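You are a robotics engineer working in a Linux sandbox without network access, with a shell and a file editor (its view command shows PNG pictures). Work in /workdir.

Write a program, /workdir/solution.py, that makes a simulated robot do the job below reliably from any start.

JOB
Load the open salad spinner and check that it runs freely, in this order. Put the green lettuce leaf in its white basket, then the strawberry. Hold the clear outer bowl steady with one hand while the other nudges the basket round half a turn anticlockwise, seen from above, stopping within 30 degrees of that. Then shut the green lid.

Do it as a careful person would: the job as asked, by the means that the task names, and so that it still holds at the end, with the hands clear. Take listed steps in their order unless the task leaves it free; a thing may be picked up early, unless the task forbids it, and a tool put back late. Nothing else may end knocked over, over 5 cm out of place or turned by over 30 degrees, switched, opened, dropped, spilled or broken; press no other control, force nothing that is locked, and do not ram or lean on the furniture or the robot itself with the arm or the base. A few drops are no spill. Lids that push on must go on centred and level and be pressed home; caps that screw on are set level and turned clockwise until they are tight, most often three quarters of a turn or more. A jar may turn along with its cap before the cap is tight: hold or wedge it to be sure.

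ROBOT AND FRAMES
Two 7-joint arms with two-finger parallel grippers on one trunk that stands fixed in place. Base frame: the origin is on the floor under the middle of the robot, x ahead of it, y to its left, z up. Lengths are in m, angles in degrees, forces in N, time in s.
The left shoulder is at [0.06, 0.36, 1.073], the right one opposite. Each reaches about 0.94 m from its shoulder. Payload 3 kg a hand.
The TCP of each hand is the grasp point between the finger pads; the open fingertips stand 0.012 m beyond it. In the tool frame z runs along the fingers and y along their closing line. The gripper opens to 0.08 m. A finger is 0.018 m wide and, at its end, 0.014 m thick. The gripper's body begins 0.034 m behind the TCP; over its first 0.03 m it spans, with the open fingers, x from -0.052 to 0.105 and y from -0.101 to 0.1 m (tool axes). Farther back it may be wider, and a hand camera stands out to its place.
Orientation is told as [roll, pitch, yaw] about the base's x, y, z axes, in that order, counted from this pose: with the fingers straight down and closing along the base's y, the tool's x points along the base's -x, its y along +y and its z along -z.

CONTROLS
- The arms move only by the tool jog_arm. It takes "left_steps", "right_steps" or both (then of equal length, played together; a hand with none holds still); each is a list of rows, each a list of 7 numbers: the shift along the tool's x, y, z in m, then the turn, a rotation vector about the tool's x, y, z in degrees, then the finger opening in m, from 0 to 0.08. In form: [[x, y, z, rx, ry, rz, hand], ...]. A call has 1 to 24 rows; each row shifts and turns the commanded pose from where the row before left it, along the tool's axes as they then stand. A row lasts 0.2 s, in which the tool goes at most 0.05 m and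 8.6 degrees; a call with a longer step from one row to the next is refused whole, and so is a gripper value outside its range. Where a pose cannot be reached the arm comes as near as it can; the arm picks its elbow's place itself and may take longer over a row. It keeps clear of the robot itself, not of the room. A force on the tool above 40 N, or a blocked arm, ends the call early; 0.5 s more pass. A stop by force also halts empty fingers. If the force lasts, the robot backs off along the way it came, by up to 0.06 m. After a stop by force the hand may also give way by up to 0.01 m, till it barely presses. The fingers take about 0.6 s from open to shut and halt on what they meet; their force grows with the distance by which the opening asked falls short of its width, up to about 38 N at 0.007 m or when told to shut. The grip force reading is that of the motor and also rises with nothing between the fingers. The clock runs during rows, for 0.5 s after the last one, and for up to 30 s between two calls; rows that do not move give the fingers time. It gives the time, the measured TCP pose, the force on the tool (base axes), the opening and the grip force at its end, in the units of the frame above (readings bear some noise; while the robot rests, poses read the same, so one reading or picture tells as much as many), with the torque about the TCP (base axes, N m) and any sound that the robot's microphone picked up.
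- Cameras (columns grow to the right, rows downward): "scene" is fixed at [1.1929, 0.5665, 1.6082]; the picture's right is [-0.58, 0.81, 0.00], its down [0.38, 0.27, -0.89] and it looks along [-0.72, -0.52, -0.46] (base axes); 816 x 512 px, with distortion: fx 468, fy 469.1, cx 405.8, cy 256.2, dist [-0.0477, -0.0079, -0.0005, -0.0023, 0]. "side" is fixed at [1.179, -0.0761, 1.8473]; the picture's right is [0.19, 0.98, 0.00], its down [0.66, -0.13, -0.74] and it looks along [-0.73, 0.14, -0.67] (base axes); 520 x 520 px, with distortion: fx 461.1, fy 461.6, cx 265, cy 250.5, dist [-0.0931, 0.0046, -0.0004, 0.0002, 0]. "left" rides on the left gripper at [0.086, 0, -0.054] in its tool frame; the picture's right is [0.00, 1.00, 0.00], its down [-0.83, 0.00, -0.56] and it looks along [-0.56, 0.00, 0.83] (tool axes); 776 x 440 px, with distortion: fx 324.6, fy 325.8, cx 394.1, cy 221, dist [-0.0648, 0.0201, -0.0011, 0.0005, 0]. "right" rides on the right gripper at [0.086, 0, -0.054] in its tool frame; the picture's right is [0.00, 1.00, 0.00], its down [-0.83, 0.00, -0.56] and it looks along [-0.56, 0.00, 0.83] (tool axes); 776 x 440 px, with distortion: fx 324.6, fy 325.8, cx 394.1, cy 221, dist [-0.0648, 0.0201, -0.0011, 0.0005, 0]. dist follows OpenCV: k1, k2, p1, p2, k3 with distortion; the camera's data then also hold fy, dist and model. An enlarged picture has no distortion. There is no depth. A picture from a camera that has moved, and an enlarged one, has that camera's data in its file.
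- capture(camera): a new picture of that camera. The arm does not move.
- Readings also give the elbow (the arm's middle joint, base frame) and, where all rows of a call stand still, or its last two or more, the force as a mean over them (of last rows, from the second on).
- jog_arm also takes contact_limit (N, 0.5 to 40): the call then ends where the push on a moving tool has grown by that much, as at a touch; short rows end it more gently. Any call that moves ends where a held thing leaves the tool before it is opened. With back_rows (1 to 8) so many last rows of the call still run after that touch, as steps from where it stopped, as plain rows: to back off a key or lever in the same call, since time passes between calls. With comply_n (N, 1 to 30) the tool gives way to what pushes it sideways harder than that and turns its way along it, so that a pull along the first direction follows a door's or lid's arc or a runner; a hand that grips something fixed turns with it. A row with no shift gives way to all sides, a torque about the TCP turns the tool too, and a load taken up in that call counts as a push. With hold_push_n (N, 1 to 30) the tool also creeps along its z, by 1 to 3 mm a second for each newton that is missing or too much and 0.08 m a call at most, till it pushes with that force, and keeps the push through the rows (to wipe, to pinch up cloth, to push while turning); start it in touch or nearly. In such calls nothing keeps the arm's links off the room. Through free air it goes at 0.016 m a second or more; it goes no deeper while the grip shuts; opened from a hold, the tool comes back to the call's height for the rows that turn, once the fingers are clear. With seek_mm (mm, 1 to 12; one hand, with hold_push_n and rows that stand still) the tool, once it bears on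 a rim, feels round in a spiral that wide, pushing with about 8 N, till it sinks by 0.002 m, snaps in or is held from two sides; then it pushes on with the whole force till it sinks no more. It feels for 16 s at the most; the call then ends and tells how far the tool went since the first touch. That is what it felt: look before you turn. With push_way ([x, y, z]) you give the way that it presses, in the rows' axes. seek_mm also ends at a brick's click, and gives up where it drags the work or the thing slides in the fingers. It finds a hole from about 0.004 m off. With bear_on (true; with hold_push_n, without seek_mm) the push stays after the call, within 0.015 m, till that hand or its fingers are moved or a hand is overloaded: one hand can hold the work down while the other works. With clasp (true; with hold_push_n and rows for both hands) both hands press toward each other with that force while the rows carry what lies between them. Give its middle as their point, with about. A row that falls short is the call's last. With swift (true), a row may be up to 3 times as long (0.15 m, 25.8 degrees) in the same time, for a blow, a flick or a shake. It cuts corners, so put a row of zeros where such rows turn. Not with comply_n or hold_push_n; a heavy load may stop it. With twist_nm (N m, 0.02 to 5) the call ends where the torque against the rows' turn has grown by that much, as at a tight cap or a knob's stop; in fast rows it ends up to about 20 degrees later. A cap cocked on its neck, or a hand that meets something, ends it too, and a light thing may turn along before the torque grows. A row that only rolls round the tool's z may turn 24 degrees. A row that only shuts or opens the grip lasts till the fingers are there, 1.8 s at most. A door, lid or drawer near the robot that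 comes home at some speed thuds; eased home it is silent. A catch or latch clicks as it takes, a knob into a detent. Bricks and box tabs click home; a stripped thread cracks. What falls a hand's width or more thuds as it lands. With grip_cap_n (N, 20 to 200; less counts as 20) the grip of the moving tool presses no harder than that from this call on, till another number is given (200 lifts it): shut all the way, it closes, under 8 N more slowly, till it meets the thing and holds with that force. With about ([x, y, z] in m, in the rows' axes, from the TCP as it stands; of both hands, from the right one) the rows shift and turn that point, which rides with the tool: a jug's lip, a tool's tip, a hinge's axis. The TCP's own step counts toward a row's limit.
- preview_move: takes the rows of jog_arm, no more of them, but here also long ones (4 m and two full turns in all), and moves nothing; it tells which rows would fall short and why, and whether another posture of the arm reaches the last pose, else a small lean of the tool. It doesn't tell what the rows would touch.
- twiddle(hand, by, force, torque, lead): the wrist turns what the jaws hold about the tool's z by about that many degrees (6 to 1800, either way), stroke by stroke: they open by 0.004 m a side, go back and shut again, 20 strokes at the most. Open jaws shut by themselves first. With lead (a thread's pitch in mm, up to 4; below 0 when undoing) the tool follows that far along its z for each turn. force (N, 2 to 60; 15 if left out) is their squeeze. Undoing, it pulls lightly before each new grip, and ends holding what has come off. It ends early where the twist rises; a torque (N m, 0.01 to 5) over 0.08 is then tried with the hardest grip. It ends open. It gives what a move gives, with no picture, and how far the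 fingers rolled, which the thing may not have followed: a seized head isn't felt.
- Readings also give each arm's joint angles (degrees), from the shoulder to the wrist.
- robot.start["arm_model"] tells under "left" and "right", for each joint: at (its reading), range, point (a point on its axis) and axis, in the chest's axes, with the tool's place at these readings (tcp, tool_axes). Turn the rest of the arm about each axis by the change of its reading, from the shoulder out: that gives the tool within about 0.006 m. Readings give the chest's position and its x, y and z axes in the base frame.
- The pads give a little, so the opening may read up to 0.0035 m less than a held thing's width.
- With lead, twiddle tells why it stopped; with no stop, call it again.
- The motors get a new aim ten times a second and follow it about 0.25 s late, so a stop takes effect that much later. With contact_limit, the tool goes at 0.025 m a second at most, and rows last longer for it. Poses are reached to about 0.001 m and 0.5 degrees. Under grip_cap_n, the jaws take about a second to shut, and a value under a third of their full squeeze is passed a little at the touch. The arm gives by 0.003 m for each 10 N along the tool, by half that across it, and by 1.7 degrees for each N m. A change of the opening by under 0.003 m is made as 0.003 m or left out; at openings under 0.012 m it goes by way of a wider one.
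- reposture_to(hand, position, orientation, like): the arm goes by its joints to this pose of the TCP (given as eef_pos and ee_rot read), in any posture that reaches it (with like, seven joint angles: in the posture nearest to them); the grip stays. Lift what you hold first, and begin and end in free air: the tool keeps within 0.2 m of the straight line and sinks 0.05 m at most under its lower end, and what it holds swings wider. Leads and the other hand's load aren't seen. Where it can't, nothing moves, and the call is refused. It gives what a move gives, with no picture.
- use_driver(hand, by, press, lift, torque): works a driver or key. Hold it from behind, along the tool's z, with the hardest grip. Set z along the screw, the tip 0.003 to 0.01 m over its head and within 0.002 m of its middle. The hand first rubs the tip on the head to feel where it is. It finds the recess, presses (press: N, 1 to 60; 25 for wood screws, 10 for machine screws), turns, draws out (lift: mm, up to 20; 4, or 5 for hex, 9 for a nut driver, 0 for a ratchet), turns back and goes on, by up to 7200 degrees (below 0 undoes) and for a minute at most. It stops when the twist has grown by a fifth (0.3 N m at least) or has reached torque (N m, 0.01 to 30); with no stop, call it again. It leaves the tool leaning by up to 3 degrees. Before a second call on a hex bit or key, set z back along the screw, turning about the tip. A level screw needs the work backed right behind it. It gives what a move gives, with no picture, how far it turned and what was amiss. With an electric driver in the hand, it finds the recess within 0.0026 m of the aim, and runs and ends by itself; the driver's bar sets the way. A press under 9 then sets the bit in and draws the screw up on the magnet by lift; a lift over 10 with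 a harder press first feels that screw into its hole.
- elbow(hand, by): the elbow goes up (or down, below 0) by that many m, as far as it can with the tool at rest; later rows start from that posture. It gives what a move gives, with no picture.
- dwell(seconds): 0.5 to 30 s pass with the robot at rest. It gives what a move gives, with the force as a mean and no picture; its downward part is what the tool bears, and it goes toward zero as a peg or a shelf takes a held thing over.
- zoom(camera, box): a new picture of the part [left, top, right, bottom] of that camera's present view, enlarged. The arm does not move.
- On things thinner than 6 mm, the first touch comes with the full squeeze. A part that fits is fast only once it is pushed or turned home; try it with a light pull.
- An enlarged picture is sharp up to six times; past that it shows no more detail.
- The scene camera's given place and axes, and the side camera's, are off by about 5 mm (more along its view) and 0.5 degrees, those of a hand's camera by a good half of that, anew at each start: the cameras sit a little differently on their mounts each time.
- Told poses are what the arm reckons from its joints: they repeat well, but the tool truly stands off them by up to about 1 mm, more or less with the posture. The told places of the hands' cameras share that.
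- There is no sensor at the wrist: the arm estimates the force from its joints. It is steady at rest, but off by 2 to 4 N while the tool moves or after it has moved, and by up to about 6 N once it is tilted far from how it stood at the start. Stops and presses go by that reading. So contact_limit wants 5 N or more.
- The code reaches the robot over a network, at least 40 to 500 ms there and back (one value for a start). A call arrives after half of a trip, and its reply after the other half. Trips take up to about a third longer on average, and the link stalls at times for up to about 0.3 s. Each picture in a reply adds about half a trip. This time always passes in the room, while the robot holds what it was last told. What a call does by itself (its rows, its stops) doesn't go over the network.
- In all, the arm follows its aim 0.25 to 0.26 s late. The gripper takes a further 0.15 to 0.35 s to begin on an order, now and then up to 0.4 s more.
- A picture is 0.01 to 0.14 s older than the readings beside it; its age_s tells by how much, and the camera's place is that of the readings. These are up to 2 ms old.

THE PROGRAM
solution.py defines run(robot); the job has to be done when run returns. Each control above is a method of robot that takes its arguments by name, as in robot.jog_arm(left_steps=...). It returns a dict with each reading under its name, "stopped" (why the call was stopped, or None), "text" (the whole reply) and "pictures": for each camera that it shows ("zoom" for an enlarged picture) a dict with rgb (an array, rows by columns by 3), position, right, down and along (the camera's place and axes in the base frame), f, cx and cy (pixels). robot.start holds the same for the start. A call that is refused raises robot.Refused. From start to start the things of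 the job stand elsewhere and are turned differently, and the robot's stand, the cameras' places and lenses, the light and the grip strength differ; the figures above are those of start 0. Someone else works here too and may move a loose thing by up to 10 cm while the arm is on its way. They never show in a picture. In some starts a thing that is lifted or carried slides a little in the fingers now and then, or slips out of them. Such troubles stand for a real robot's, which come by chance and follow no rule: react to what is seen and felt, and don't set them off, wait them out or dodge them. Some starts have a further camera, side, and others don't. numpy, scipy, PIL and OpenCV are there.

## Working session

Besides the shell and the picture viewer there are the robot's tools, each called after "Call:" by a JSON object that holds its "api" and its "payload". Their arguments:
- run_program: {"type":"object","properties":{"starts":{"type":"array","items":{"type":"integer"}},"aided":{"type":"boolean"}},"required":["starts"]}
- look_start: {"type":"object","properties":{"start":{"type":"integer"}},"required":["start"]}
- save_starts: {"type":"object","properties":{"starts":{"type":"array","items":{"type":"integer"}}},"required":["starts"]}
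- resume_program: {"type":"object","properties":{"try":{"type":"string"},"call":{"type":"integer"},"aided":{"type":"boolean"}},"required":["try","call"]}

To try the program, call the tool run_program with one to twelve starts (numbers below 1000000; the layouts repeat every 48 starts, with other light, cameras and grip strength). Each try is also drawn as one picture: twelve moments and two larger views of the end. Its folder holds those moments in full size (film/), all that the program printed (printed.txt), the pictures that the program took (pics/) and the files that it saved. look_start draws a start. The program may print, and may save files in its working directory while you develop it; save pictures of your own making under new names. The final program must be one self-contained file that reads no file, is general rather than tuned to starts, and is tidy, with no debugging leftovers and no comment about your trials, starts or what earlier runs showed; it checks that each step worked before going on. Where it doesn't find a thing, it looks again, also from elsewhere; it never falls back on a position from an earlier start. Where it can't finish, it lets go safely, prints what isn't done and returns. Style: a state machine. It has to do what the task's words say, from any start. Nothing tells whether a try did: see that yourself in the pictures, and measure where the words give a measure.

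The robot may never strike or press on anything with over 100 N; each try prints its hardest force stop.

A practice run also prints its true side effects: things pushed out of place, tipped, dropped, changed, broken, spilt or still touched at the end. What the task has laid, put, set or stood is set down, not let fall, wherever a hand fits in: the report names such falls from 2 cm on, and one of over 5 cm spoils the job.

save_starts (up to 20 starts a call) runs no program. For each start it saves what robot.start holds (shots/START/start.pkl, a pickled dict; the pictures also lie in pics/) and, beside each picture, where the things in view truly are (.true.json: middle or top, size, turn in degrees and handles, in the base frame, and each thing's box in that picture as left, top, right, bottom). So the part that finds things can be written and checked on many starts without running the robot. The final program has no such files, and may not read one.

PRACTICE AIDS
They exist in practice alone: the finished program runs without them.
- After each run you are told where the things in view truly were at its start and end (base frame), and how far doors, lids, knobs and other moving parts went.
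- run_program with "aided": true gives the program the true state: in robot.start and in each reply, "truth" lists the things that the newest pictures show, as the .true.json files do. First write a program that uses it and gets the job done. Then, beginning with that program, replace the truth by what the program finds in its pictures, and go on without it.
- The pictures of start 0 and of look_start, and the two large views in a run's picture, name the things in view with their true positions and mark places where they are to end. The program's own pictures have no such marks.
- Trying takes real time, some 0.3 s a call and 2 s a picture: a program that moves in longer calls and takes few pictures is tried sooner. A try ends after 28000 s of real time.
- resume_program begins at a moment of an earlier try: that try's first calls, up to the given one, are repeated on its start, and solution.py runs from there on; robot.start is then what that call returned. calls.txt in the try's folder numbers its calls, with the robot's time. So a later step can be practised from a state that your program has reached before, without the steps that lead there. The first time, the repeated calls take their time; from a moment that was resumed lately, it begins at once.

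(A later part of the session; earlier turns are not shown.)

Call:
{"api": "run_program", "payload": {"starts": [23], "aided": true}}

```text
start 23: the program ran to its end; ended at 523 s after 285 calls; force stops 0; side effects: none; picture: runs/009_start23/film.png
truly, at the start (base frame, m): lettuce leaf middle [0.566, -0.242, 0.904], turned -113.0 degrees; salad spinner basket top [0.598, 0.02, 0.916], turned -90.0 degrees; strawberry middle [0.707, 0.45, 0.914], turned 84.0 degrees; salad spinner middle [0.606, 0.02, 0.964], turned -90.0 degrees; salad spinner basket middle [0.598, 0.02, 0.947], turned to -0.0 degrees (shut 0.0, open 360.0); salad spinner lid middle [0.771, 0.02, 1.158], turned to 105.0 degrees (shut 0.0, open 105.0)
truly, at the end (base frame, m): lettuce leaf middle [0.642, -0.021, 0.92], turned 98.0 degrees; salad spinner basket top [0.627, 0.021, 0.916], turned 89.0 degrees; strawberry middle [0.664, 0.03, 0.93], turned 175.0 degrees; salad spinner middle [0.635, 0.019, 0.964], turned -105.0 degrees; salad spinner basket middle [0.627, 0.021, 0.947], turned to 194.0 degrees (shut 0.0, open 360.0); salad spinner lid middle [0.625, 0.021, 1.029], turned to -0.0 degrees (shut 0.0, open 105.0)
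truly, parts that move: salad spinner basket turns from 0 (shut) to 360 (open) degrees: -0 at the start, -1 to -0 on the way, -0.4 at the end; salad spinner lid turns from 0 (shut) to 105 (open) degrees: 105 at the start, -0 to 105 on the way, -0 at the end; salad spinner crank turns from 0 (shut) to 360 (open) degrees: -0 at the start, -0 to 4.2 on the way, 2.5 at the end; cutlery top drawer slides from 0 (shut) to 380 (open) mm: 0 at the start, 0 to 0 on the way, 0 at the end; cutlery second drawer slides from 0 (shut) to 380 (open) mm: 0 at the start, 0 to 0 on the way, 0 at the end; salad spinner basket turns from 0 (shut) to 360 (open) degrees: 2.7 at the start, 2.7 to 2.7 on the way, 2.7 at the end; salad spinner basket turns from 0 (shut) to 360 (open) degrees: 2.7 at the start, 2.7 to 2.7 on the way, 2.7 at the end; salad spinner basket turns from 0 (shut) to 360 (open) degrees: 1 at the start, 1 to 7.7 on the way, 7.7 at the end
964], -105.0, 0), 'basket': 194.0, 'lid': -0.0, 'crank': 2.5, 'cap': ([0.861, -0.063, 0.908], 90.0, 0), 'carafe': ([0.838, 0.23, 0.995], -90.0, 0), 'tin': ([0.838, -0.04, 0.91], 94.0, 0), 'drawer': 0.0}
       508.5 left jog_ar at [0.4944 0.0557 1.0302] off [ 1.1 -0.7  4.2] F [ 1.1 -1.  -0.4] gap 0.0700/0.0700 0.1 N 
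       509.7 left jog_ar at [0.445  0.0687 1.0315] off [-0.2 -0.1 -0.1] F [ 1.1 -0.9 -1.4] gap 0.0700/0.0700 0.1 N 
STATE check_lid 509.7
    plan looking left cost 0.79 fault 0.0000 [ 1.069  0.208 -2.522  0.375] [  18.   10.   20.   76.  -24.   83. -105.]
       512.6 left repost at [0.4936 0.054  1.1934] off [0.1 0.4 0.1] F [-0.4 -1.4 -1.1] gap 0.0700/0.0700 0.0 N 
      posture off [ 2.   0.2 -1.7 -0.1 -0.6  0.6  0.1]
       514.2 left repost at [0.5653 0.0478 1.2558] off [ 0.  -0.1  0.1] F [ 2.5 -0.5 -2.2] gap 0.0700/0.0700 0.0 N 
      posture off [ 4.2  0.2 -4.  -0.2 -0.3  0.5  0.2]
       515.7 left repost at [0.6245 0.0493 1.3096] off [ 0.3 -0.   0.5] F [ 0.4 -1.4 -1.3] gap 0.0700/0.0700 0.0 N 
      posture off [ 3.6 -0.1 -4.2 -0.1  0.9 -0.1 -0.4]
        truth {'leaf': ([0.642, -0.021, 0.92], 98.0, 0), 'strawberry': ([0.664, 0.03, 0.93], 175.0, 0), 'sp': ([0.635, 0.019, 0.964], -105.0, 0), 'basket': 194.0, 'lid': -0.0, 'crank': 2.5, 'carafe': ([0.838, 0.23, 0.995], -90.0, 0), 'cap': ([0.815, -0.017, 0.908], 90.0, 0)}
        truth {'leaf': ([0.642, -0.021, 0.92], 98.0, 0), 'strawberry': ([0.664, 0.03, 0.93], 175.0, 0), 'sp': ([0.635, 0.019, 0.964], -105.0, 0), 'basket': 194.0, 'lid': -0.0, 'crank': 2.5, 'carafe': ([0.838, 0.23, 0.995], -90.0, 0), 'cap': ([0.815, -0.017, 0.908], 90.0, 0)}
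        truth {'leaf': ([0.642, -0.021, 0.92], 98.0, 0), 'strawberry': ([0.664, 0.03, 0.93], 175.0, 0), 'sp': ([0.635, 0.019, 0.964], -105.0, 0), 'basket': 194.0, 'lid': -0.0, 'crank': 2.5, 'carafe': ([0.838, 0.23, 0.995], -90.0, 0), 'cap': ([0.815, -0.017, 0.908], 90.0, 0)}
    lid angle 0.0
STATE choose 515.7
STATE retire 515.7
       518.6 left repost at [0.6042 0.3555 1.3775] off [ 0.2 -1.2  0.6] F [ 0.2 -1.1 -0.2] gap 0.0700/0.0700 0.1 N 
      posture off [10.   0.1 -9.7 -0.1 -0.3 -0.   0.2]
       520.3 left repost at [0.4425 0.5592 1.4306] off [-0.  -0.5  0.7] F [ 0.5 -0.3  0.2] gap 0.0700/0.0700 0.1 N 
      posture off [ 2.   0.1 -1.5 -0.3 -0.3  0.2  0.6]
       522.7 left repost at [0.2386 0.6138 1.4675] off [ 0.6 -0.2  0.3] F [ 1.1 -0.7  0.7] gap 0.0700/0.0700 0.0 N 
      posture off [ 0.7  0.2 -0.3 -0.3 -0.1  0.2  0.5]
The job is done.
```

```bash
cd /workdir && grep -v "posture off" runs/009_start23/printed.txt | sed -E "s/, '(cap|bottle|tumbler|tin|carafe|funnel|crank)'.*//" | cut -c1-230 | sed -n 1,250p
```

```text
STATE survey 0.0
    spinner Spinner(centre=array([ 0.5986,  0.0214, -0.    ]), facing=np.float64(-0.004749195243522131), lid=np.float64(1.8325957145940461)) 2.0526152
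     lettuce leaf Sighting(position=array([ 0.5705, -0.2458,  0.9045]), axis=np.float64(-0.4246811055416069), weight=np.float64(3.916320233025498), eyes=4)
     strawberry Sighting(position=array([0.7108, 0.4417, 0.9145]), axis=np.float64(0.0), weight=np.float64(1.8729273355759526), eyes=3)
STATE choose 0.0
STATE pick 0.0
    plan grasping right cost 0.35 fault 0.0000 [-0.022  0.073  0.    -0.001 -0.009 -0.006  0.   ] [ -5.   2.  15. 123.   2.  59.  35.]
    plan placing right cost 0.94 fault 0.0000 [-3.539  0.16   0.381 -0.001  0.     0.955] [  22.   25.   22.   80.  -26.   93. -109.]
         8.2 left repost at [0.3795 0.3956 1.4647] off [-0.5  0.2  0.1] F [-0.5 -2.9 -0.9] gap 0.0800/0.0800 0.1 N 
        10.2 left repost at [0.2375 0.6141 1.467 ] off [-0.5  0.1 -0.2] F [-1.3 -2.1 -1.2] gap 0.0800/0.0800 0.1 N 
        12.2 right jog_ar at [ 0.3906 -0.1257  1.4008] off [0.  0.1 0. ] F [-0.6 -0.3  0.9] gap 0.0710/0.0710 0.0 N 
        13.6 right repost at [ 0.5343 -0.1628  1.2199] off [-0.1  0.3  0.6] F [-1.   0.2  1.8] gap 0.0710/0.0710 0.1 N 
        15.0 right repost at [ 0.583  -0.2583  1.0236] off [ 0.1 -0.3  0.4] F [0.2 1.  0.5] gap 0.0710/0.0710 0.1 N 
        truth {'leaf': ([0.566, -0.242, 0.904], -113.0, 0), 'strawberry': ([0.707, 0.45, 0.914], 84.0, 0), 'sp': ([0.606, 0.02, 0.964], -90.0, 0), 'basket': -0.0, 'lid': 105.0
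    food [Sighting(position=array([ 0.5706, -0.2442,  0.9045]), axis=np.float64(2.72835154230462), weight=np.float64(0.8132107399782214), eyes=1)]
    plan grasping right cost 0.13 fault 0.0000 [-0.022  0.073  0.    -0.001 -0.009 -0.006  0.   ] [  4.   2.   6. 122.   3.  59.  34.]
        20.4 right jog_ar at [ 0.5713 -0.2442  0.9218] off [ 0.9 -0.1  7.7] F [-0.6 -0.3  3.4] gap 0.0710/0.0710 0.3 N stopped in row 7 (right hand): the force on the tool changed by as much as was asked; the commanded pose now li
pick: stopped in row 7 (right hand): the force on the tool changed by as much as was asked; the commanded pose now lies on the row's line, as far along as the tool got
STATE recover 20.4
        22.2 right jog_ar at [ 0.5712 -0.2443  0.9223] off [-0.1 -0.1  0.5] F [-0.7  0.1  2.6] gap 0.0800/0.0800 0.0 N 
        24.6 right jog_ar at [ 0.5828 -0.2564  1.0235] off [-0.4 -0.2  0.3] F [-0.8 -0.2  1. ] gap 0.0800/0.0800 0.0 N 
        truth {'leaf': ([0.585, -0.29, 0.904], -118.0, 0), 'strawberry': ([0.707, 0.45, 0.914], 84.0, 0), 'sp': ([0.606, 0.02, 0.964], -90.0, 0), 'basket': -0.0, 'lid': 105.0
        truth {'leaf': ([0.585, -0.29, 0.904], -118.0, 0), 'strawberry': ([0.707, 0.45, 0.914], 84.0, 0), 'sp': ([0.606, 0.02, 0.964], -90.0, 0), 'basket': -0.0, 'lid': 105.0
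        truth {'leaf': ([0.585, -0.29, 0.904], -118.0, 0), 'strawberry': ([0.707, 0.45, 0.914], 84.0, 0), 'sp': ([0.606, 0.02, 0.964], -90.0, 0), 'basket': -0.0, 'lid': 105.0
        truth {'leaf': ([0.585, -0.29, 0.904], -118.0, 0), 'strawberry': ([0.707, 0.45, 0.914], 84.0, 0), 'sp': ([0.606, 0.02, 0.964], -90.0, 0), 'basket': -0.0, 'lid': 105.0
STATE survey 24.6
    spinner Spinner(centre=array([0.6052, 0.0074, 0.    ]), facing=np.float64(0.012268754379098468), lid=np.float64(1.8325957145940461)) 0.5644326
        29.3 right repost at [ 0.2372 -0.6136  1.4675] off [-0.6  0.2  0.3] F [-0.7 -0.3  0.9] gap 0.0800/0.0800 0.0 N 
        31.6 left repost at [0.3701 0.3592 1.4669] off [ 0.  -0.8 -0.3] F [0.9 0.  2.3] gap 0.0800/0.0800 0.1 N 
        truth {'leaf': ([0.585, -0.29, 0.904], -118.0, 0), 'strawberry': ([0.707, 0.45, 0.914], 84.0, 0), 'sp': ([0.606, 0.02, 0.964], -90.0, 0), 'basket': -0.0, 'lid': 105.0}
    spinner Spinner(centre=array([ 0.5982,  0.0225, -0.    ]), facing=np.float64(-0.011872988108804883), lid=np.float64(1.8325957145940461)) 1.5489757
     lettuce leaf Sighting(position=array([ 0.5888, -0.2939,  0.9045]), axis=np.float64(-0.5062125023320917), weight=np.float64(2.9447184349930753), eyes=3)
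     strawberry Sighting(position=array([0.7116, 0.4487, 0.9145]), axis=np.float64(0.0), weight=np.float64(0.4931576128746956), eyes=2)
STATE choose 31.6
STATE pick 31.6
    plan grasping right cost 0.40 fault 0.0000 [-0.009 -0.016  0.    -0.     0.003  0.005  0.   ] [-28.  -0.  36. 126.  -1.  53.  38.]
    plan placing right cost 0.93 fault 0.0000 [ 0.094  0.142  0.397  0.001 -0.001  0.953] [-13.  32.  57.  90.  -3.  65.  36.]
        37.5 left repost at [0.3356 0.5025 1.467 ] off [ 0.1 -0.3  0.2] F [ 2.8 -0.6 -0.5] gap 0.0800/0.0800 0.0 N 
        39.1 left repost at [0.2379 0.6144 1.4666] off [-0.1  0.4 -0.6] F [-0.3 -1.1 -0.4] gap 0.0800/0.0800 0.0 N 
        40.9 right jog_ar at [ 0.2379 -0.6136  1.4673] off [0.1 0.2 0.1] F [-0.1 -0.3  0.8] gap 0.0710/0.0710 0.1 N 
        43.3 right repost at [ 0.5136 -0.5479  1.2612] off [-0.5 -0.2  0.5] F [-1.9 -0.3  2.2] gap 0.0710/0.0710 0.0 N 
        45.0 right repost at [ 0.5863 -0.2872  1.0235] off [-0.9  0.  -0.1] F [-0.5 -0.6  0.9] gap 0.0710/0.0710 0.0 N 
        truth {'leaf': ([0.585, -0.29, 0.904], -118.0, 0), 'strawberry': ([0.707, 0.45, 0.914], 84.0, 0), 'sp': ([0.606, 0.02, 0.964], -90.0, 0), 'basket': -0.0, 'lid': 105.0
    food [Sighting(position=array([ 0.5892, -0.2935,  0.9045]), axis=np.float64(2.6401205572340305), weight=np.float64(0.8051682736079233), eyes=1)]
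    plan grasping right cost 0.10 fault 0.0000 [-0.009 -0.016  0.    -0.     0.003  0.005  0.   ] [-26.   0.  34. 126.  -1.  53.  38.]
        51.1 right jog_ar at [ 0.5891 -0.2933  0.9135] off [-0.   0.1 -0.1] F [-0.6 -0.5  2.2] gap 0.0710/0.0710 0.1 N 
        truth {'leaf': ([0.585, -0.29, 0.904], -118.0, 0), 'strawberry': ([0.707, 0.45, 0.914], 84.0, 0), 'sp': ([0.606, 0.02, 0.964], -90.0, 0), 'basket': -0.0, 'lid': 105.0
        53.1 right jog_ar at [ 0.5891 -0.2933  0.9135] off [-0.   0.1 -0.1] F [-0.8 -0.6  2.4] gap 0.0580/0.0580 0.0 N 
        54.5 right jog_ar at [ 0.5891 -0.2933  0.9135] off [-0.   0.1 -0.1] F [-0.7 -0.6  2.1] gap 0.0550/0.0548 0.0 N 
        55.9 right jog_ar at [ 0.5891 -0.2933  0.9135] off [-0.   0.1 -0.1] F [-0.8 -0.5  2.3] gap 0.0520/0.0516 0.0 N 
        57.2 right jog_ar at [ 0.5891 -0.2933  0.9135] off [-0.   0.1 -0.1] F [-0.8 -0.5  2.3] gap 0.0480/0.0484 0.0 N 
        58.6 right jog_ar at [ 0.5891 -0.2933  0.9135] off [-0.   0.1 -0.1] F [-0.8 -0.4  2.2] gap 0.0450/0.0452 0.1 N 
        60.0 right jog_ar at [ 0.5891 -0.2933  0.9135] off [-0.   0.1 -0.1] F [-0.7 -0.7  2.1] gap 0.0424/0.0420 2.3 N 
        61.4 right jog_ar at [ 0.5891 -0.2933  0.9135] off [-0.   0.1 -0.1] F [-0.7 -0.4  2.3] gap 0.0464/0.0463 0.1 N 
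        63.1 right jog_ar at [ 0.5891 -0.2933  0.9134] off [-0.   0.1 -0.2] F [-0.7 -0.6  2.2] gap 0.0410/0.0411 5.2 N stopped in row 4 (right hand): the held thing left the tool; the commanded pose is now the measured one stopped
        65.7 right jog_ar at [ 0.587  -0.2871  1.0236] off [-0.5 -0.3  0. ] F [-0.9  0.9  0.2] gap 0.0410/0.0411 5.8 N 
STATE place 65.7
        68.0 right repost at [ 0.5724 -0.1005  1.1261] off [ 0.5 -0.5  0.3] F [-0.5  0.2  1.3] gap 0.0410/0.0411 5.8 N 
        70.4 right repost at [0.5948 0.0591 1.0991] off [-0.6 -0.9  0.1] F [ 0.4 -0.2  0.3] gap 0.0410/0.0411 5.6 N 
        truth {'leaf': ([0.588, 0.062, 1.092], -87.0, 24), 'strawberry': ([0.707, 0.45, 0.914], 84.0, 0), 'sp': ([0.606, 0.02, 0.964], -90.0, 0), 'basket': -0.0, 'lid': 105.0
    ring [0.5965 0.0197 0.    ] [ 0.5982  0.0225 -0.    ]
    plan placing right cost 0.72 fault 0.0000 [ 0.094  0.142  0.397  0.001 -0.001  0.953] [-12.  30.  55.  91.  -1.  65.  34.]
        77.2 right jog_ar at [0.5934 0.057  0.954 ] off [-0.3 -0.2  0.8] F [-0.5  0.1  2.5] gap 0.0410/0.0411 5.5 N 
        truth {'leaf': ([0.586, 0.06, 0.947], -87.0, 24), 'strawberry': ([0.707, 0.45, 0.914], 84.0, 0), 'sp': ([0.605, 0.02, 0.964], -90.0, 0), 'basket': -1.0, 'lid': 105.0
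        79.0 right jog_ar at [0.5935 0.057  0.9537] off [-0.2 -0.2  0.5] F [-0.1  0.9  1.7] gap 0.0530/0.0530 0.0 N 
        82.2 right jog_ar at [0.5932 0.0565 1.0995] off [-0.5 -0.7  0.5] F [-0.2 -0.1  0.1] gap 0.0530/0.0530 0.0 N 
STATE inspect 82.2
    plan looking right cost 0.57 fault 0.0000 [ 2.279  0.083 -1.     0.343] [-17.  27.  54.  84.   8.  79.  90.]
        84.7 right repost at [0.6048 0.0009 1.1682] off [-0.1 -0.5  0.3] F [-0.8  0.4 -0.2] gap 0.0530/0.0530 0.0 N 
        truth {'leaf': ([0.585, 0.062, 0.92], -84.0, 0), 'strawberry': ([0.707, 0.45, 0.914], 84.0, 0), 'sp': ([0.605, 0.02, 0.964], -90.0, 0), 'basket': -1.0, 'lid': 105.0
    contents [0.5955 0.0199 0.    ] [np.float64(1.0980843285830475), np.float64(0.0)] 0.0
STATE choose 84.7
STATE pick 84.7
    plan grasping left cost 0.40 fault 0.0000 [ 0.439 -0.057  0.006  0.    -0.002 -0.005  0.004] [-33.  21.  29. 100. -14.  59.  27.]
    plan placing left cost 1.07 fault 0.0002 [-1.191  0.104 -0.293  0.     0.002  0.957] [ -2.  28.  42.  86.  -7.  86. -27.]
        91.1 right repost at [ 0.5863 -0.4261  1.3067] off [0.2 1.2 0.2] F [-0.5  0.5  2.2] gap 0.0530/0.0530 0.1 N 
        93.0 right repost at [ 0.2374 -0.6133  1.4676] off [-0.4  0.5  0.4] F [-1.2 -1.1  1.7] gap 0.0530/0.0530 0.0 N 
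        94.9 left jog_ar at [0.2381 0.6141 1.4671] off [ 0.1  0.1 -0.1] F [ 0.7 -0.5  0.5] gap 0.0590/0.0590 0.0 N 
        97.2 left repost at [0.5253 0.6452 1.2756] off [-0.2  0.2  1. ] F [ 0.3 -0.9 -0.1] gap 0.0590/0.0590 0.0 N 
        98.7 left repost at [0.7095 0.4415 1.028 ] off [-0.9 -0.5  0. ] F [-0.9  0.9 -0.5] gap 0.0590/0.0590 0.1 N 
        truth {'leaf': ([0.585, 0.062, 0.92], -84.0, 0), 'strawberry': ([0.707, 0.45, 0.914], 84.0, 0), 'sp': ([0.605, 0.02, 0.964], -90.0, 0), 'basket': -1.0, 'lid': 105.0, 'jug': ([0.946, 0.337, 0.975], -150.0, 0)
    food [Sighting(position=array([0.7096, 0.4489, 0.9145]), axis=0.0, weight=np.float64(0.9002702888093798), eyes=1)]
    plan grasping left cost 0.10 fault 0.0000 [ 0.439 -0.057  0.006  0.    -0.002 -0.005  0.004] [-33.  21.  29. 100. -14.  59.  27.]
       104.0 left jog_ar at [0.7089 0.4486 0.9198] off [-0.5 -0.2  0.3] F [-1.4 -1.6 -1.5] gap 0.0590/0.0590 0.0 N 
        truth {'leaf': ([0.585, 0.062, 0.92], -84.0, 0), 'strawberry': ([0.707, 0.45, 0.914], 84.0, 0), 'sp': ([0.605, 0.02, 0.964], -90.0, 0), 'basket': -1.0, 'lid': 105.0, 'jug': ([0.946, 0.337, 0.975], -150.0, 0), 'drawer': 0.0
       106.5 left jog_ar at [0.7096 0.449  0.9198] off [0.2 0.2 0.3] F [-1.2 -1.8 -2.1] gap 0.0460/0.0460 0.0 N 
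       107.9 left jog_ar at [0.7097 0.449  0.9197] off [0.3 0.2 0.2] F [-1.1 -1.8 -2.1] gap 0.0430/0.0428 0.1 N 
       109.3 left jog_ar at [0.7097 0.449  0.9197] off [0.3 0.2 0.2] F [-1.1 -1.8 -2.1] gap 0.0400/0.0396 0.0 N 
       110.7 left jog_ar at [0.7097 0.449  0.9197] off [0.3 0.2 0.2] F [-1.1 -1.7 -2.1] gap 0.0360/0.0364 0.0 N 
       112.1 left jog_ar at [0.7097 0.449  0.9197] off [0.3 0.2 0.2] F [-1.2 -1.7 -2.1] gap 0.0330/0.0332 0.0 N 
       113.5 left jog_ar at [0.7097 0.449  0.9197] off [0.3 0.2 0.2] F [-1.1 -1.8 -2.1] gap 0.0300/0.0300 0.3 N 
       115.3 left jog_ar at [0.7097 0.449  0.9197] off [0.3 0.2 0.2] F [-1.1 -1.7 -2.1] gap 0.0276/0.0268 5.8 N 
       117.9 left jog_ar at [0.7082 0.442  1.0284] off [-0.3 -0.1  0.4] F [ 0.7  0.9 -0.5] gap 0.0276/0.0268 6.6 N 
STATE place 117.9
       120.8 left repost at [0.5717 0.0112 1.0719] off [ 0.2  1.1 -0.1] F [-2.3 -2.3  0.2] gap 0.0276/0.0268 5.9 N 
        truth {'leaf': ([0.585, 0.062, 0.92], -84.0, 0), 'strawberry': ([0.568, 0.013, 1.068], -6.0, 19), 'sp': ([0.605, 0.02, 0.964], -90.0, 0), 'basket': -1.0, 'lid': 105.0
    ring [0.5958 0.0192 0.    ] [0.5955 0.0199 0.    ]
    plan placing left cost 0.89 fault 0.0002 [-1.191  0.104 -0.293  0.     0.002  0.957] [ -1.  28.  41.  86.  -6.  86. -28.]
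       126.4 left jog_ar at [0.5724 0.0107 0.9582] off [0.7 1.2 1.4] F [-0.5 -0.1  4.8] gap 0.0276/0.0268 6.0 N 
        truth {'leaf': ([0.584, 0.062, 0.92], -84.0, 0), 'strawberry': ([0.569, 0.012, 0.954], -7.0, 19), 'sp': ([0.605, 0.02, 0.964], -90.0, 0), 'basket': -0.8, 'lid': 105.0
       128.1 left jog_ar at [0.5727 0.0105 0.9585] off [1.  1.  1.7] F [0.5 0.8 4.5] gap 0.0396/0.0396 0.1 N 
       131.5 left jog_ar at [0.5722 0.0093 1.0716] off [ 0.5 -0.2 -0.4] F [-1.6 -1.9 -1.7] gap 0.0396/0.0396 0.2 N 
STATE inspect 131.5
    plan looking left cost 0.57 fault 0.0000 [ 1.183  0.076 -2.06   0.297] [  8.  24.  44.  87. -44.  90. -61.]
       133.5 left repost at [ 0.5824 -0.0021  1.1227] off [-0.2  0.1  0.5] F [-1.3 -0.4  0.1] gap 0.0396/0.0396 0.0 N 
        truth {'leaf': ([0.584, 0.062, 0.92], -84.0, 0), 'strawberry': ([0.563, 0.013, 0.93], -5.0, 0), 'sp': ([0.605, 0.02, 0.964], -90.0, 0), 'basket': -0.4, 'lid': 105.0
    contents [0.5984 0.0212 0.    ] [np.float64(1.1053686429535363), np.float64(0.6841748121202592)] 0.0
STATE choose 133.5
STATE hold 133.5
    plan nudging right cost 0.49 fault 0.0000 [-1.77  -3.186  0.006  0.009] [-14.   4.  46. 113.  -4.  64. -28.]
    plan holding left cost 0.28 fault 0.0000 [ 1.277 -0.705  0.002  0.279] [ -8.  12.  25. 102.  12.  68.  -5.]
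    plan nudging left cost 0.36 fault 0.0000 [1.862 3.064 0.004 0.002] [ -4.   7.  29. 109.  -3.  65. -67.]
    plan holding right cost 0.39 fault 0.0000 [-1.381  0.783 -0.001  0.28 ] [-17.  12.  38. 105.  10.  63.   6.]
       140.7 left repost at [0.6178 0.323  1.2483] off [-0.2  1.4 -0.2] F [-1.5 -2.2  0.2] gap 0.0396/0.0396 0.1 N 
       142.2 left repost at [0.4654 0.5525 1.3699] off [-1.2  0.5 -0. ] F [-0.8 -0.2  0. ] gap 0.0396/0.0396 0.0 N 
       144.4 left repost at [0.2389 0.6141 1.4665] off [ 0.9  0.1 -0.7] F [ 0.1 -0.5 -1.7] gap 0.0396/0.0396 0.0 N 
       146.9 right jog_ar at [ 0.2378 -0.614   1.4671] off [-0.  -0.2 -0.1] F [-0.5  0.4  1.2] gap 0.0160/0.0160 0.1 N 
       148.4 right repost at [ 0.5625 -0.4826  1.2903] off [ 1.2  0.4 -0.2] F [-1.5 -0.6  1.1] gap 0.0160/0.0160 0.0 N 
       150.1 right repost at [ 0.625  -0.1183  1.0906] off [-0.2  0.6 -0.2] F [ 0.3 -0.6  0.6] gap 0.0160/0.0160 0.1 N 
        truth {'leaf': ([0.584, 0.062, 0.92], -84.0, 0), 'strawberry': ([0.563, 0.013, 0.93], -5.0, 0), 'sp': ([0.605, 0.02, 0.964], -90.0, 0), 'basket': -0.4, 'lid': 105.0
    ring [0.5979 0.0187 0.    ] [0.5984 0.0212 0.    ]
    plan holding right cost 0.06 fault 0.0000 [-1.381  0.783 -0.001  0.28 ] [-14.  11.  35. 105.  11.  63.   5.]
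       153.8 right jog_ar at [ 0.6211 -0.1022  1.0235] off [-0.   0.2 -0.1] F [ 0.3 -0.4  2.1] gap 0.0160/0.0160 0.0 N 
       155.6 right jog_ar at [ 0.6205 -0.1006  1.0241] off [-0.6  1.8  0.5] F [-0.6  2.1  3.4] gap 0.0032/0.0000 39.9 N 
        truth {'leaf': ([0.589, 0.063, 0.925], -84.0, 2), 'strawberry': ([0.569, 0.015, 0.934], -5.0, 2), 'sp': ([0.611, 0.02, 0.967], -93.0, 2), 'basket': 2.7, 'lid': 105.0
STATE nudge 155.6
       158.3 left jog_ar at [0.2373 0.6143 1.4677] off [-0.7  0.3  0.5] F [-0.6 -2.3 -1. ] gap 0.0000/0.0000 31.3 N 
       159.9 left repost at [0.5431 0.4864 1.2947] off [ 1.  -1.  -1.1] F [-0.7 -1.5 -0.2] gap 0.0000/0.0000 31.1 N 
       161.6 left repost at [0.595  0.1234 1.0845] off [-0.4 -0.3 -0.4] F [ 0.1 -0.4  0.8] gap 0.0000/0.0000 31.1 N 
        truth {'leaf': ([0.589, 0.063, 0.925], -84.0, 2), 'strawberry': ([0.569, 0.015, 0.934], -5.0, 2), 'sp': ([0.612, 0.02, 0.967], -94.0, 2), 'basket': 2.7, 'lid': 105.0
    ring [0.6081 0.0155 0.    ] [0.5979 0.0187 0.    ]
    plan nudging left cost 0.22 fault 0.0000 [1.862 3.064 0.004 0.002] [ -7.   9.  33. 106.  -5.  66. -65.]
       163.0 left jog_ar at [0.605  0.1179 1.0399] off [-0.1 -0.1  0. ] F [-1.2 -1.1  0.7] gap 0.0000/0.0000 31.6 N 
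       165.0 left jog_ar at [0.6051 0.1176 1.0309] off [ 0.  -0.4 11. ] F [-0.2 -1.3 -0.1] gap 0.0000/0.0000 31.1 N stopped in row 7 (left hand): the force on the tool changed by as much as was asked; the commanded pose now lies o
       165.8 left jog_ar at [0.6052 0.1182 1.0425] off [ 0.1  0.6 -0.4] F [ 0.4 -2.5 -0.8] gap 0.0000/0.0000 31.0 N 
       168.6 left jog_ar at [0.605  0.1186 1.0293] off [-0.1  0.6 -0.6] F [ 1.1 -2.1 -0.2] gap 0.0000/0.0000 30.9 N 
       171.4 left jog_ar at [0.5547 0.1023 1.0297] off [ 0.5 -0.5 -0.2] F [ 0.6 -1.2  1.6] gap 0.0000/0.0000 31.0 N 
       172.4 left jog_ar at [0.5544 0.1026 1.0417] off [ 0.2 -0.2 -0.2] F [-0.7 -1.5  0.4] gap 0.0000/0.0000 31.2 N 
        truth {'leaf': ([0.584, 0.061, 0.923], -79.0, 1), 'strawberry': ([0.569, 0.01, 0.932], 0.0, 1), 'sp': ([0.61, 0.02, 0.965], -93.0, 1), 'basket': 7.7, 'lid': 105.0
       175.4 left jog_ar at [0.605  0.1182 1.0296] off [-0.1  0.2 -0.3] F [-1.3 -0.4 -0.6] gap 0.0000/0.0000 31.2 N 
       178.3 left jog_ar at [0.5555 0.1024 1.0296] off [ 1.3 -0.4 -0.3] F [-0.7 -0.4  0.7] gap 0.0000/0.0000 31.3 N 
       179.3 left jog_ar at [0.5551 0.103  1.0411] off [ 0.9  0.2 -0.8] F [-1.7  0.6  0.3] gap 0.0000/0.0000 30.5 N 
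        truth {'leaf': ([0.584, 0.06, 0.923], -77.0, 1), 'strawberry': ([0.569, 0.01, 0.932], 1.0, 1), 'sp': ([0.611, 0.02, 0.965], -93.0, 1), 'basket': 8.9, 'lid': 105.0
       182.2 left jog_ar at [0.606  0.118  1.0295] off [ 0.9  0.  -0.4] F [-1.6 -1.1  0. ] gap 0.0000/0.0000 30.4 N 
       185.0 left jog_ar at [0.5555 0.102  1.0303] off [ 1.3 -0.8  0.4] F [-1.5 -1.6 -0.3] gap 0.0000/0.0000 30.7 N 
       186.0 left jog_ar at [0.5551 0.1024 1.0419] off [ 0.9 -0.4  0. ] F [-3.5 -1.2 -0.8] gap 0.0000/0.0000 31.1 N 
        truth {'leaf': ([0.584, 0.06, 0.922], -77.0, 1), 'strawberry': ([0.569, 0.009, 0.932], 1.0, 1), 'sp': ([0.611, 0.02, 0.965], -93.0, 1), 'basket': 8.9, 'lid': 105.0
       189.0 left jog_ar at [0.6063 0.1168 1.0298] off [ 1.2 -1.2 -0.1] F [-0.9 -0.4  1. ] gap 0.0000/0.0000 30.9 N 
       191.8 left jog_ar at [0.5565 0.1013 1.0296] off [ 2.3 -1.5 -0.3] F [-1.2 -1.  -0.8] gap 0.0000/0.0000 30.9 N 
       192.8 left jog_ar at [0.5561 0.102  1.0415] off [ 1.9 -0.8 -0.4] F [-1.5 -2.8  0.1] gap 0.0000/0.0000 31.3 N 
        truth {'leaf': ([0.584, 0.06, 0.922], -77.0, 1), 'strawberry': ([0.569, 0.009, 0.932], 1.0, 1), 'sp': ([0.611, 0.019, 0.965], -93.0, 1), 'basket': 8.9, 'lid': 105.0
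       195.7 left jog_ar at [0.607  0.117  1.0299] off [ 1.9 -1.   0. ] F [ 0.1  1.2 -0.4] gap 0.0000/0.0000 30.8 N 
       198.5 left jog_ar at [0.5565 0.1015 1.0297] off [ 2.3 -1.3 -0.2] F [-0.4  0.1  2. ] gap 0.0000/0.0000 30.7 N 
       199.5 left jog_ar at [0.5564 0.1019 1.0414] off [ 2.2 -0.9 -0.5] F [-0.6 -0.8  0.8] gap 0.0000/0.0000 31.0 N 
        truth {'leaf': ([0.584, 0.06, 0.922], -77.0, 1), 'strawberry': ([0.569, 0.009, 0.932], 1.0, 1), 'sp': ([0.611, 0.019, 0.965], -93.0, 1), 'basket': 8.9, 'lid': 105.0
       202.5 left jog_ar at [0.6068 0.1165 1.0299] off [ 1.7 -1.5  0. ] F [ 0.5  0.3 -0.7] gap 0.0000/0.0000 30.8 N 
       205.2 left jog_ar at [0.5568 0.1012 1.0301] off [ 2.6 -1.6  0.2] F [-1.1  1.9  0.3] gap 0.0000/0.0000 31.2 N 
       206.2 left jog_ar at [0.5564 0.1012 1.0417] off [ 2.2 -1.6 -0.2] F [-1.5 -0.3 -1. ] gap 0.0000/0.0000 31.6 N 
        truth {'leaf': ([0.584, 0.059, 0.922], -77.0, 0), 'strawberry': ([0.569, 0.009, 0.931], 1.0, 1), 'sp': ([0.611, 0.019, 0.965], -93.0, 0), 'basket': 8.9, 'lid': 105.0
       209.2 left jog_ar at [0.6078 0.1165 1.0842] off [ 2.7 -1.5 -0.7] F [-0.1 -1.5 -0.7] gap 0.0000/0.0000 31.0 N 
       211.0 right jog_ar at [ 0.6198 -0.1008  1.0243] off [-1.3  1.6  0.7] F [ 0.7 -1.4  1.8] gap 0.0160/0.0160 0.0 N 
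       212.8 right jog_ar at [ 0.6239 -0.1198  1.0915] off [-0.8  1.5  0.7] F [-0.8  1.5  0. ] gap 0.0160/0.0160 0.1 N 
STATE inspect 212.8
    plan looking left cost 0.56 fault 0.0000 [0.511 0.073 3.574 0.328] [  9.   7.  33. 105. -35.  61. -99.]
       215.4 right repost at [ 0.5593 -0.4836  1.294 ] off [ 0.6  0.3 -0.1] F [-0.9 -0.8  0.9] gap 0.0160/0.0160 0.0 N 
       217.6 right repost at [ 0.2382 -0.6138  1.4667] off [ 0.4 -0.  -0.5] F [-0.3  0.3  0.9] gap 0.0160/0.0160 0.0 N 
       219.3 left repost at [0.5858 0.0067 1.1531] off [-0.6 -0.3  0.1] F [-0.1 -0.1 -1.4] gap 0.0000/0.0000 31.1 N 
        truth {'leaf': ([0.584, 0.06, 0.92], -78.0, 0), 'strawberry': ([0.57, 0.009, 0.93], 1.0, 0), 'sp': ([0.611, 0.02, 0.964], -93.0, 0), 'basket': 8.9, 'lid': 104.9
    contents [0.6043 0.0211 0.    ] [np.float64(1.1097022075909064), np.float64(0.7004646399871027)] 6.999999999999997
STATE choose 219.3
STATE hold 219.3
    plan nudging right cost 0.50 fault 0.0000 [-1.86  -3.206  0.012  0.005] [ -8.   4.  40. 113.  -3.  63. -22.]
    plan holding left cost 0.26 fault 0.0000 [ 1.34  -0.493 -0.002  0.284] [ -0.  10.  16. 104.  15.  66.  -4.]
    plan nudging left cost 0.26 fault 0.0000 [ 1.914 -3.469  0.003  0.002] [  4.   6.  21. 109.  -2.  65. -79.]
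    plan holding right cost 0.40 fault 0.0000 [-1.404  0.865  0.009  0.283] [-18.  13.  40. 104.   9.  64.   7.]
       227.7 left repost at [0.5568 0.4728 1.3308] off [-0.7  0.6  0.7] F [ 0.2 -1.5 -1. ] gap 0.0000/0.0000 30.7 N 
       229.7 left repost at [0.2377 0.6141 1.4676] off [-0.3  0.1  0.4] F [ 0.5 -1.5  1. ] gap 0.0000/0.0000 31.1 N 
       231.1 right jog_ar at [ 0.2384 -0.6135  1.4668] off [ 0.6  0.3 -0.4] F [-0.9 -0.5  1.8] gap 0.0160/0.0160 0.0 N 
       233.3 right repost at [ 0.5623 -0.4869  1.289 ] off [-0.4 -1.7  0.3] F [-0.3 -0.6  0.3] gap 0.0160/0.0160 0.0 N 
       234.8 right repost at [ 0.628  -0.1199  1.0908] off [-0.6 -0.3 -0. ] F [-0.1 -1.6  1.2] gap 0.0160/0.0160 0.0 N 
        truth {'leaf': ([0.584, 0.06, 0.92], -78.0, 0), 'strawberry': ([0.57, 0.009, 0.93], 1.0, 0), 'sp': ([0.611, 0.02, 0.964], -93.0, 0), 'basket': 8.9, 'lid': 104.9
    ring [0.6027 0.0185 0.    ] [0.6043 0.0211 0.    ]
    plan holding right cost 0.06 fault 0.0000 [-1.404  0.865  0.009  0.283] [-19.  12.  40. 105.   9.  63.   7.]
       239.3 right jog_ar at [ 0.6231 -0.1035  1.0239] off [-0.  -0.4  0.3] F [-0.6 -1.9  1.5] gap 0.0160/0.0160 0.0 N 
       241.1 right jog_ar at [ 0.6227 -0.1016  1.0247] off [-0.4  1.5  1.1] F [-0.9  0.7  3.4] gap 0.0032/0.0000 40.3 N 
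        truth {'leaf': ([0.587, 0.06, 0.924], -78.0, 1), 'strawberry': ([0.572, 0.009, 0.933], 1.0, 1), 'sp': ([0.614, 0.019, 0.966], -95.0, 1), 'basket': 10.5, 'lid': 105.0
STATE nudge 241.1
       242.7 left jog_ar at [0.2379 0.6141 1.4679] off [-0.1  0.1  0.7] F [-1.7 -0.6  1.4] gap 0.0000/0.0000 31.0 N 
       244.6 left repost at [0.5415 0.4866 1.2991] off [ 0.1 -0.9  0.1] F [-1.6  1.9  0. ] gap 0.0000/0.0000 31.3 N 
       246.4 left repost at [0.5965 0.1214 1.0853] off [ 0.4 -0.4  0.5] F [ 0.9 -0.9 -1.3] gap 0.0000/0.0000 30.7 N 
        truth {'leaf': ([0.587, 0.06, 0.924], -78.0, 1), 'strawberry': ([0.572, 0.009, 0.933], 1.0, 2), 'sp': ([0.614, 0.019, 0.966], -95.0, 1), 'basket': 10.5, 'lid': 105.0
    ring [0.6087 0.0166 0.    ] [0.6027 0.0185 0.    ]
    plan nudging left cost 0.20 fault 0.0000 [ 1.914 -3.469  0.003  0.002] [  3.   8.  22. 107.  -3.  65. -78.]
       247.8 left jog_ar at [0.6004 0.1176 1.0399] off [-0.1  0.3  0.1] F [-3.1 -1.3  2.2] gap 0.0000/0.0000 30.7 N 
       250.3 left jog_ar at [0.6009 0.1181 1.0272] off [0.4 0.8 7.4] F [-2.5 -1.1  0.2] gap 0.0000/0.0000 31.1 N stopped in row 10 (left hand): the force on the tool changed by as much as was asked; the commanded pose now lies on 
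       251.2 left jog_ar at [0.6001 0.1178 1.0397] off [-0.8 -0.3  0.5] F [-1.4 -2.2  0.5] gap 0.0000/0.0000 31.4 N 
       253.7 left jog_ar at [0.5994 0.1161 1.0263] off [-0.  -1.1  0.1] F [-1.5  0.1  1.2] gap 0.0000/0.0000 31.2 N 
       256.5 left jog_ar at [0.5516 0.099  1.0262] off [-0.5 -1.3  0. ] F [ 0.3 -2.2  1.4] gap 0.0000/0.0000 31.1 N 
       257.5 left jog_ar at [0.5512 0.0991 1.0382] off [-0.9 -1.2  0. ] F [-2.1  0.   0.9] gap 0.0000/0.0000 31.0 N 
        truth {'leaf': ([0.575, 0.051, 0.92], -61.0, 0), 'strawberry': ([0.575, -0.001, 0.93], 18.0, 0), 'sp': ([0.612, 0.019, 0.964], -94.0, 0), 'basket': 27.0, 'lid': 105.0
       260.1 left jog_ar at [0.5991 0.1156 1.0263] off [-0.3 -1.6  0.1] F [-0.3  2.4  0.4] gap 0.0000/0.0000 30.7 N 
       262.9 left jog_ar at [0.5508 0.0988 1.0263] off [-1.3 -1.5  0.1] F [-1.9 -1.7  0.2] gap 0.0000/0.0000 31.4 N 
       263.9 left jog_ar at [0.5507 0.0989 1.038 ] off [-1.4 -1.4 -0.2] F [-0.4 -1.7 -3.3] gap 0.0000/0.0000 30.6 N 
        truth {'leaf': ([0.565, 0.038, 0.92], -39.0, 0), 'strawberry': ([0.585, -0.011, 0.93], 40.0, 0), 'sp': ([0.612, 0.019, 0.964], -94.0, 0), 'basket': 49.0, 'lid': 105.0
       266.4 left jog_ar at [0.5989 0.1152 1.0261] off [-0.5 -2.  -0.1] F [-0.4  1.5  2.3] gap 0.0000/0.0000 30.7 N 
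       269.2 left jog_ar at [0.5507 0.098  1.0265] off [-1.4 -2.3  0.3] F [-1.3 -0.7  0.3] gap 0.0000/0.0000 31.0 N 
       270.2 left jog_ar at [0.5503 0.0981 1.0384] off [-1.8 -2.2  0.2] F [-2.  -1.5 -0.4] gap 0.0000/0.0000 30.7 N 
        truth {'leaf': ([0.561, 0.023, 0.92], -19.0, 0), 'strawberry': ([0.596, -0.016, 0.93], 60.0, 0), 'sp': ([0.612, 0.019, 0.964], -94.0, 0), 'basket': 68.6, 'lid': 105.0
       272.8 left jog_ar at [0.5984 0.115  1.0263] off [-1.  -2.2  0.1] F [-1.5 -1.  -0.1] gap 0.0000/0.0000 31.1 N 
       275.6 left jog_ar at [0.5504 0.0972 1.0264] off [-1.7 -3.1  0.2] F [-1.5  0.6  0.4] gap 0.0000/0.0000 31.1 N 
       276.5 left jog_ar at [0.5501 0.0977 1.0378] off [-2.  -2.6 -0.4] F [-1.3  0.3 -1.4] gap 0.0000/0.0000 31.7 N 
        truth {'leaf': ([0.562, 0.01, 0.92], -1.0, 0), 'strawberry': ([0.607, -0.017, 0.93], 77.0, 0), 'sp': ([0.612, 0.019, 0.964], -94.0, 0), 'basket': 86.1, 'lid': 105.0
       279.1 left jog_ar at [0.5981 0.1143 1.0261] off [-1.3 -2.9 -0.1] F [-2.8 -0.3 -0.6] gap 0.0000/0.0000 31.0 N 
       281.9 left jog_ar at [0.5497 0.0975 1.0263] off [-2.4 -2.8  0.1] F [-2.  -0.7  0.5] gap 0.0000/0.0000 30.9 N 
       282.9 left jog_ar at [0.5498 0.0968 1.0378] off [-2.3 -3.5 -0.4] F [-0.1 -1.4 -0.6] gap 0.0000/0.0000 30.5 N 
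        truth {'leaf': ([0.567, -0.004, 0.92], 18.0, 0), 'strawberry': ([0.619, -0.014, 0.93], 97.0, 0), 'sp': ([0.612, 0.019, 0.964], -94.0, 0), 'basket': 105.8, 'lid': 105.0
       285.4 left jog_ar at [0.5978 0.1137 1.0263] off [-1.6 -3.5  0.1] F [-2.   0.6  3. ] gap 0.0000/0.0000 31.1 N 
       288.2 left jog_ar at [0.5498 0.0967 1.0264] off [-2.3 -3.6  0.2] F [-0.1 -1.5 -1.3] gap 0.0000/0.0000 31.2 N 
       289.2 left jog_ar at [0.55   0.0967 1.0382] off [-2.1 -3.6  0. ] F [ 0.3 -1.8 -0.9] gap 0.0000/0.0000 30.7 N 
        truth {'leaf': ([0.579, -0.016, 0.92], 41.0, 0), 'strawberry': ([0.631, -0.006, 0.93], 119.0, 0), 'sp': ([0.612, 0.019, 0.964], -94.0, 0), 'basket': 128.2, 'lid': 105.0
       291.9 left jog_ar at [0.598  0.1139 1.0837] off [-2.5 -3.4 -1.1] F [-1.1 -1.4 -1.1] gap 0.0000/0.0000 30.6 N 
       293.7 right jog_ar at [ 0.6218 -0.1008  1.0248] off [-1.3  2.3  1.2] F [-0.6 -0.7  1.2] gap 0.0162/0.0160 0.0 N 
       295.5 right jog_ar at [ 0.6261 -0.1199  1.0918] off [-0.9  2.3  1. ] F [-0.7  0.2  0.5] gap 0.0162/0.0160 0.1 N 
STATE inspect 295.5
    plan looking left cost 0.55 fault 0.0000 [ 0.471  0.078 -2.748  0.343] [  13.    5.   28.  104.  -33.   61. -103.]
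       297.3 right repost at [ 0.5608 -0.4861  1.29  ] off [-0.4 -1.  -0.3] F [-0.6  0.5  1.1] gap 0.0162/0.0160 0.0 N 
       299.6 right repost at [ 0.2388 -0.6133  1.4666] off [ 1.   0.5 -0.6] F [-0.5 -0.3  2.3] gap 0.0162/0.0160 0.0 N 
       301.1 left repost at [0.5892 0.0095 1.1679] off [ 0.5 -0.4  0.3] F [-1.2 -1.6 -1.4] gap 0.0000/0.0000 31.2 N 
        truth {'leaf': ([0.579, -0.016, 0.92], 40.0, 0), 'strawberry': ([0.631, -0.006, 0.93], 119.0, 0), 'sp': ([0.612, 0.019, 0.964], -94.0, 0), 'basket': 128.2, 'lid': 105.0
    contents [0.6058 0.0201 0.    ] [np.float64(1.090695072400826), np.float64(0.7178913862984002)] 126.0
STATE choose 301.1
STATE hold 301.1
    plan nudging right cost 0.50 fault 0.0000 [-1.781 -3.104  0.008 -0.   ] [-14.   6.  45. 111.  -4.  64. -32.]
    plan holding left cost 0.26 fault 0.0000 [ 1.637  0.623 -0.001  0.283] [   8.    0.    9.  117.   18.   58. -169.]
    plan nudging left cost 0.28 fault 0.0000 [ 1.863 -3.598  0.017 -0.004] [ 10.   7.  14. 108.  -1.  65. -90.]
    plan holding right cost 0.41 fault 0.0000 [-1.595  0.487  0.004  0.284] [-20.   5.  41. 113.  14.  58.  15.]
       309.3 left repost at [0.6198 0.3401 1.2835] off [ 0.7 -0.8 -0.8] F [-1.9 -1.  -1.1] gap 0.0000/0.0000 31.5 N 
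       311.7 left repost at [0.4604 0.5647 1.3859] off [ 1.1 -0.5 -0.2] F [ 0.3 -3.7 -0.3] gap 0.0000/0.0000 31.0 N 
       313.5 left repost at [0.2389 0.6134 1.4673] off [ 0.9 -0.6  0.1] F [ 0.  -1.6  0.1] gap 0.0000/0.0000 30.8 N 
       315.6 right jog_ar at [ 0.2372 -0.6136  1.4669] off [-0.6  0.2 -0.3] F [ 0.1 -1.4  1.9] gap 0.0162/0.0160 0.0 N 
       317.3 right repost at [ 0.5542 -0.4723  1.2891] off [0.3 0.7 0.3] F [-2.2 -0.7  2. ] gap 0.0162/0.0160 0.1 N 
       319.0 right repost at [ 0.6023 -0.1225  1.0907] off [-0.3  0.3 -0.1] F [-0.3 -0.6  0.4] gap 0.0162/0.0160 0.1 N 
        truth {'leaf': ([0.579, -0.016, 0.92], 40.0, 0), 'strawberry': ([0.631, -0.006, 0.93], 119.0, 0), 'sp': ([0.612, 0.019, 0.964], -94.0, 0), 'basket': 128.2, 'lid': 105.0
    ring [0.6044 0.0179 0.    ] [0.6058 0.0201 0.    ]
    plan holding right cost 0.06 fault 0.0000 [-1.595  0.487  0.004  0.284] [-15.   4.  36. 113.  15.  58.  14.]
       322.8 right jog_ar at [ 0.6013 -0.1053  1.0238] off [-0.1  0.1  0.2] F [ 0.1 -0.1  1.7] gap 0.0162/0.0160 0.1 N 
       324.6 right jog_ar at [ 0.6011 -0.1048  1.0237] off [-0.3  0.6  0.1] F [-0.1  2.4  1.4] gap 0.0044/0.0000 39.9 N 
        truth {'leaf': ([0.587, -0.013, 0.924], 37.0, 2), 'strawberry': ([0.64, -0.006, 0.933], 116.0, 2), 'sp': ([0.624, 0.018, 0.968], -100.0, 2), 'basket': 131.0, 'lid': 105.0
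STATE nudge 324.6
       326.9 left jog_ar at [0.2375 0.6138 1.4667] off [-0.5 -0.2 -0.5] F [-0.6 -1.6  1.2] gap 0.0000/0.0000 30.8 N 
```

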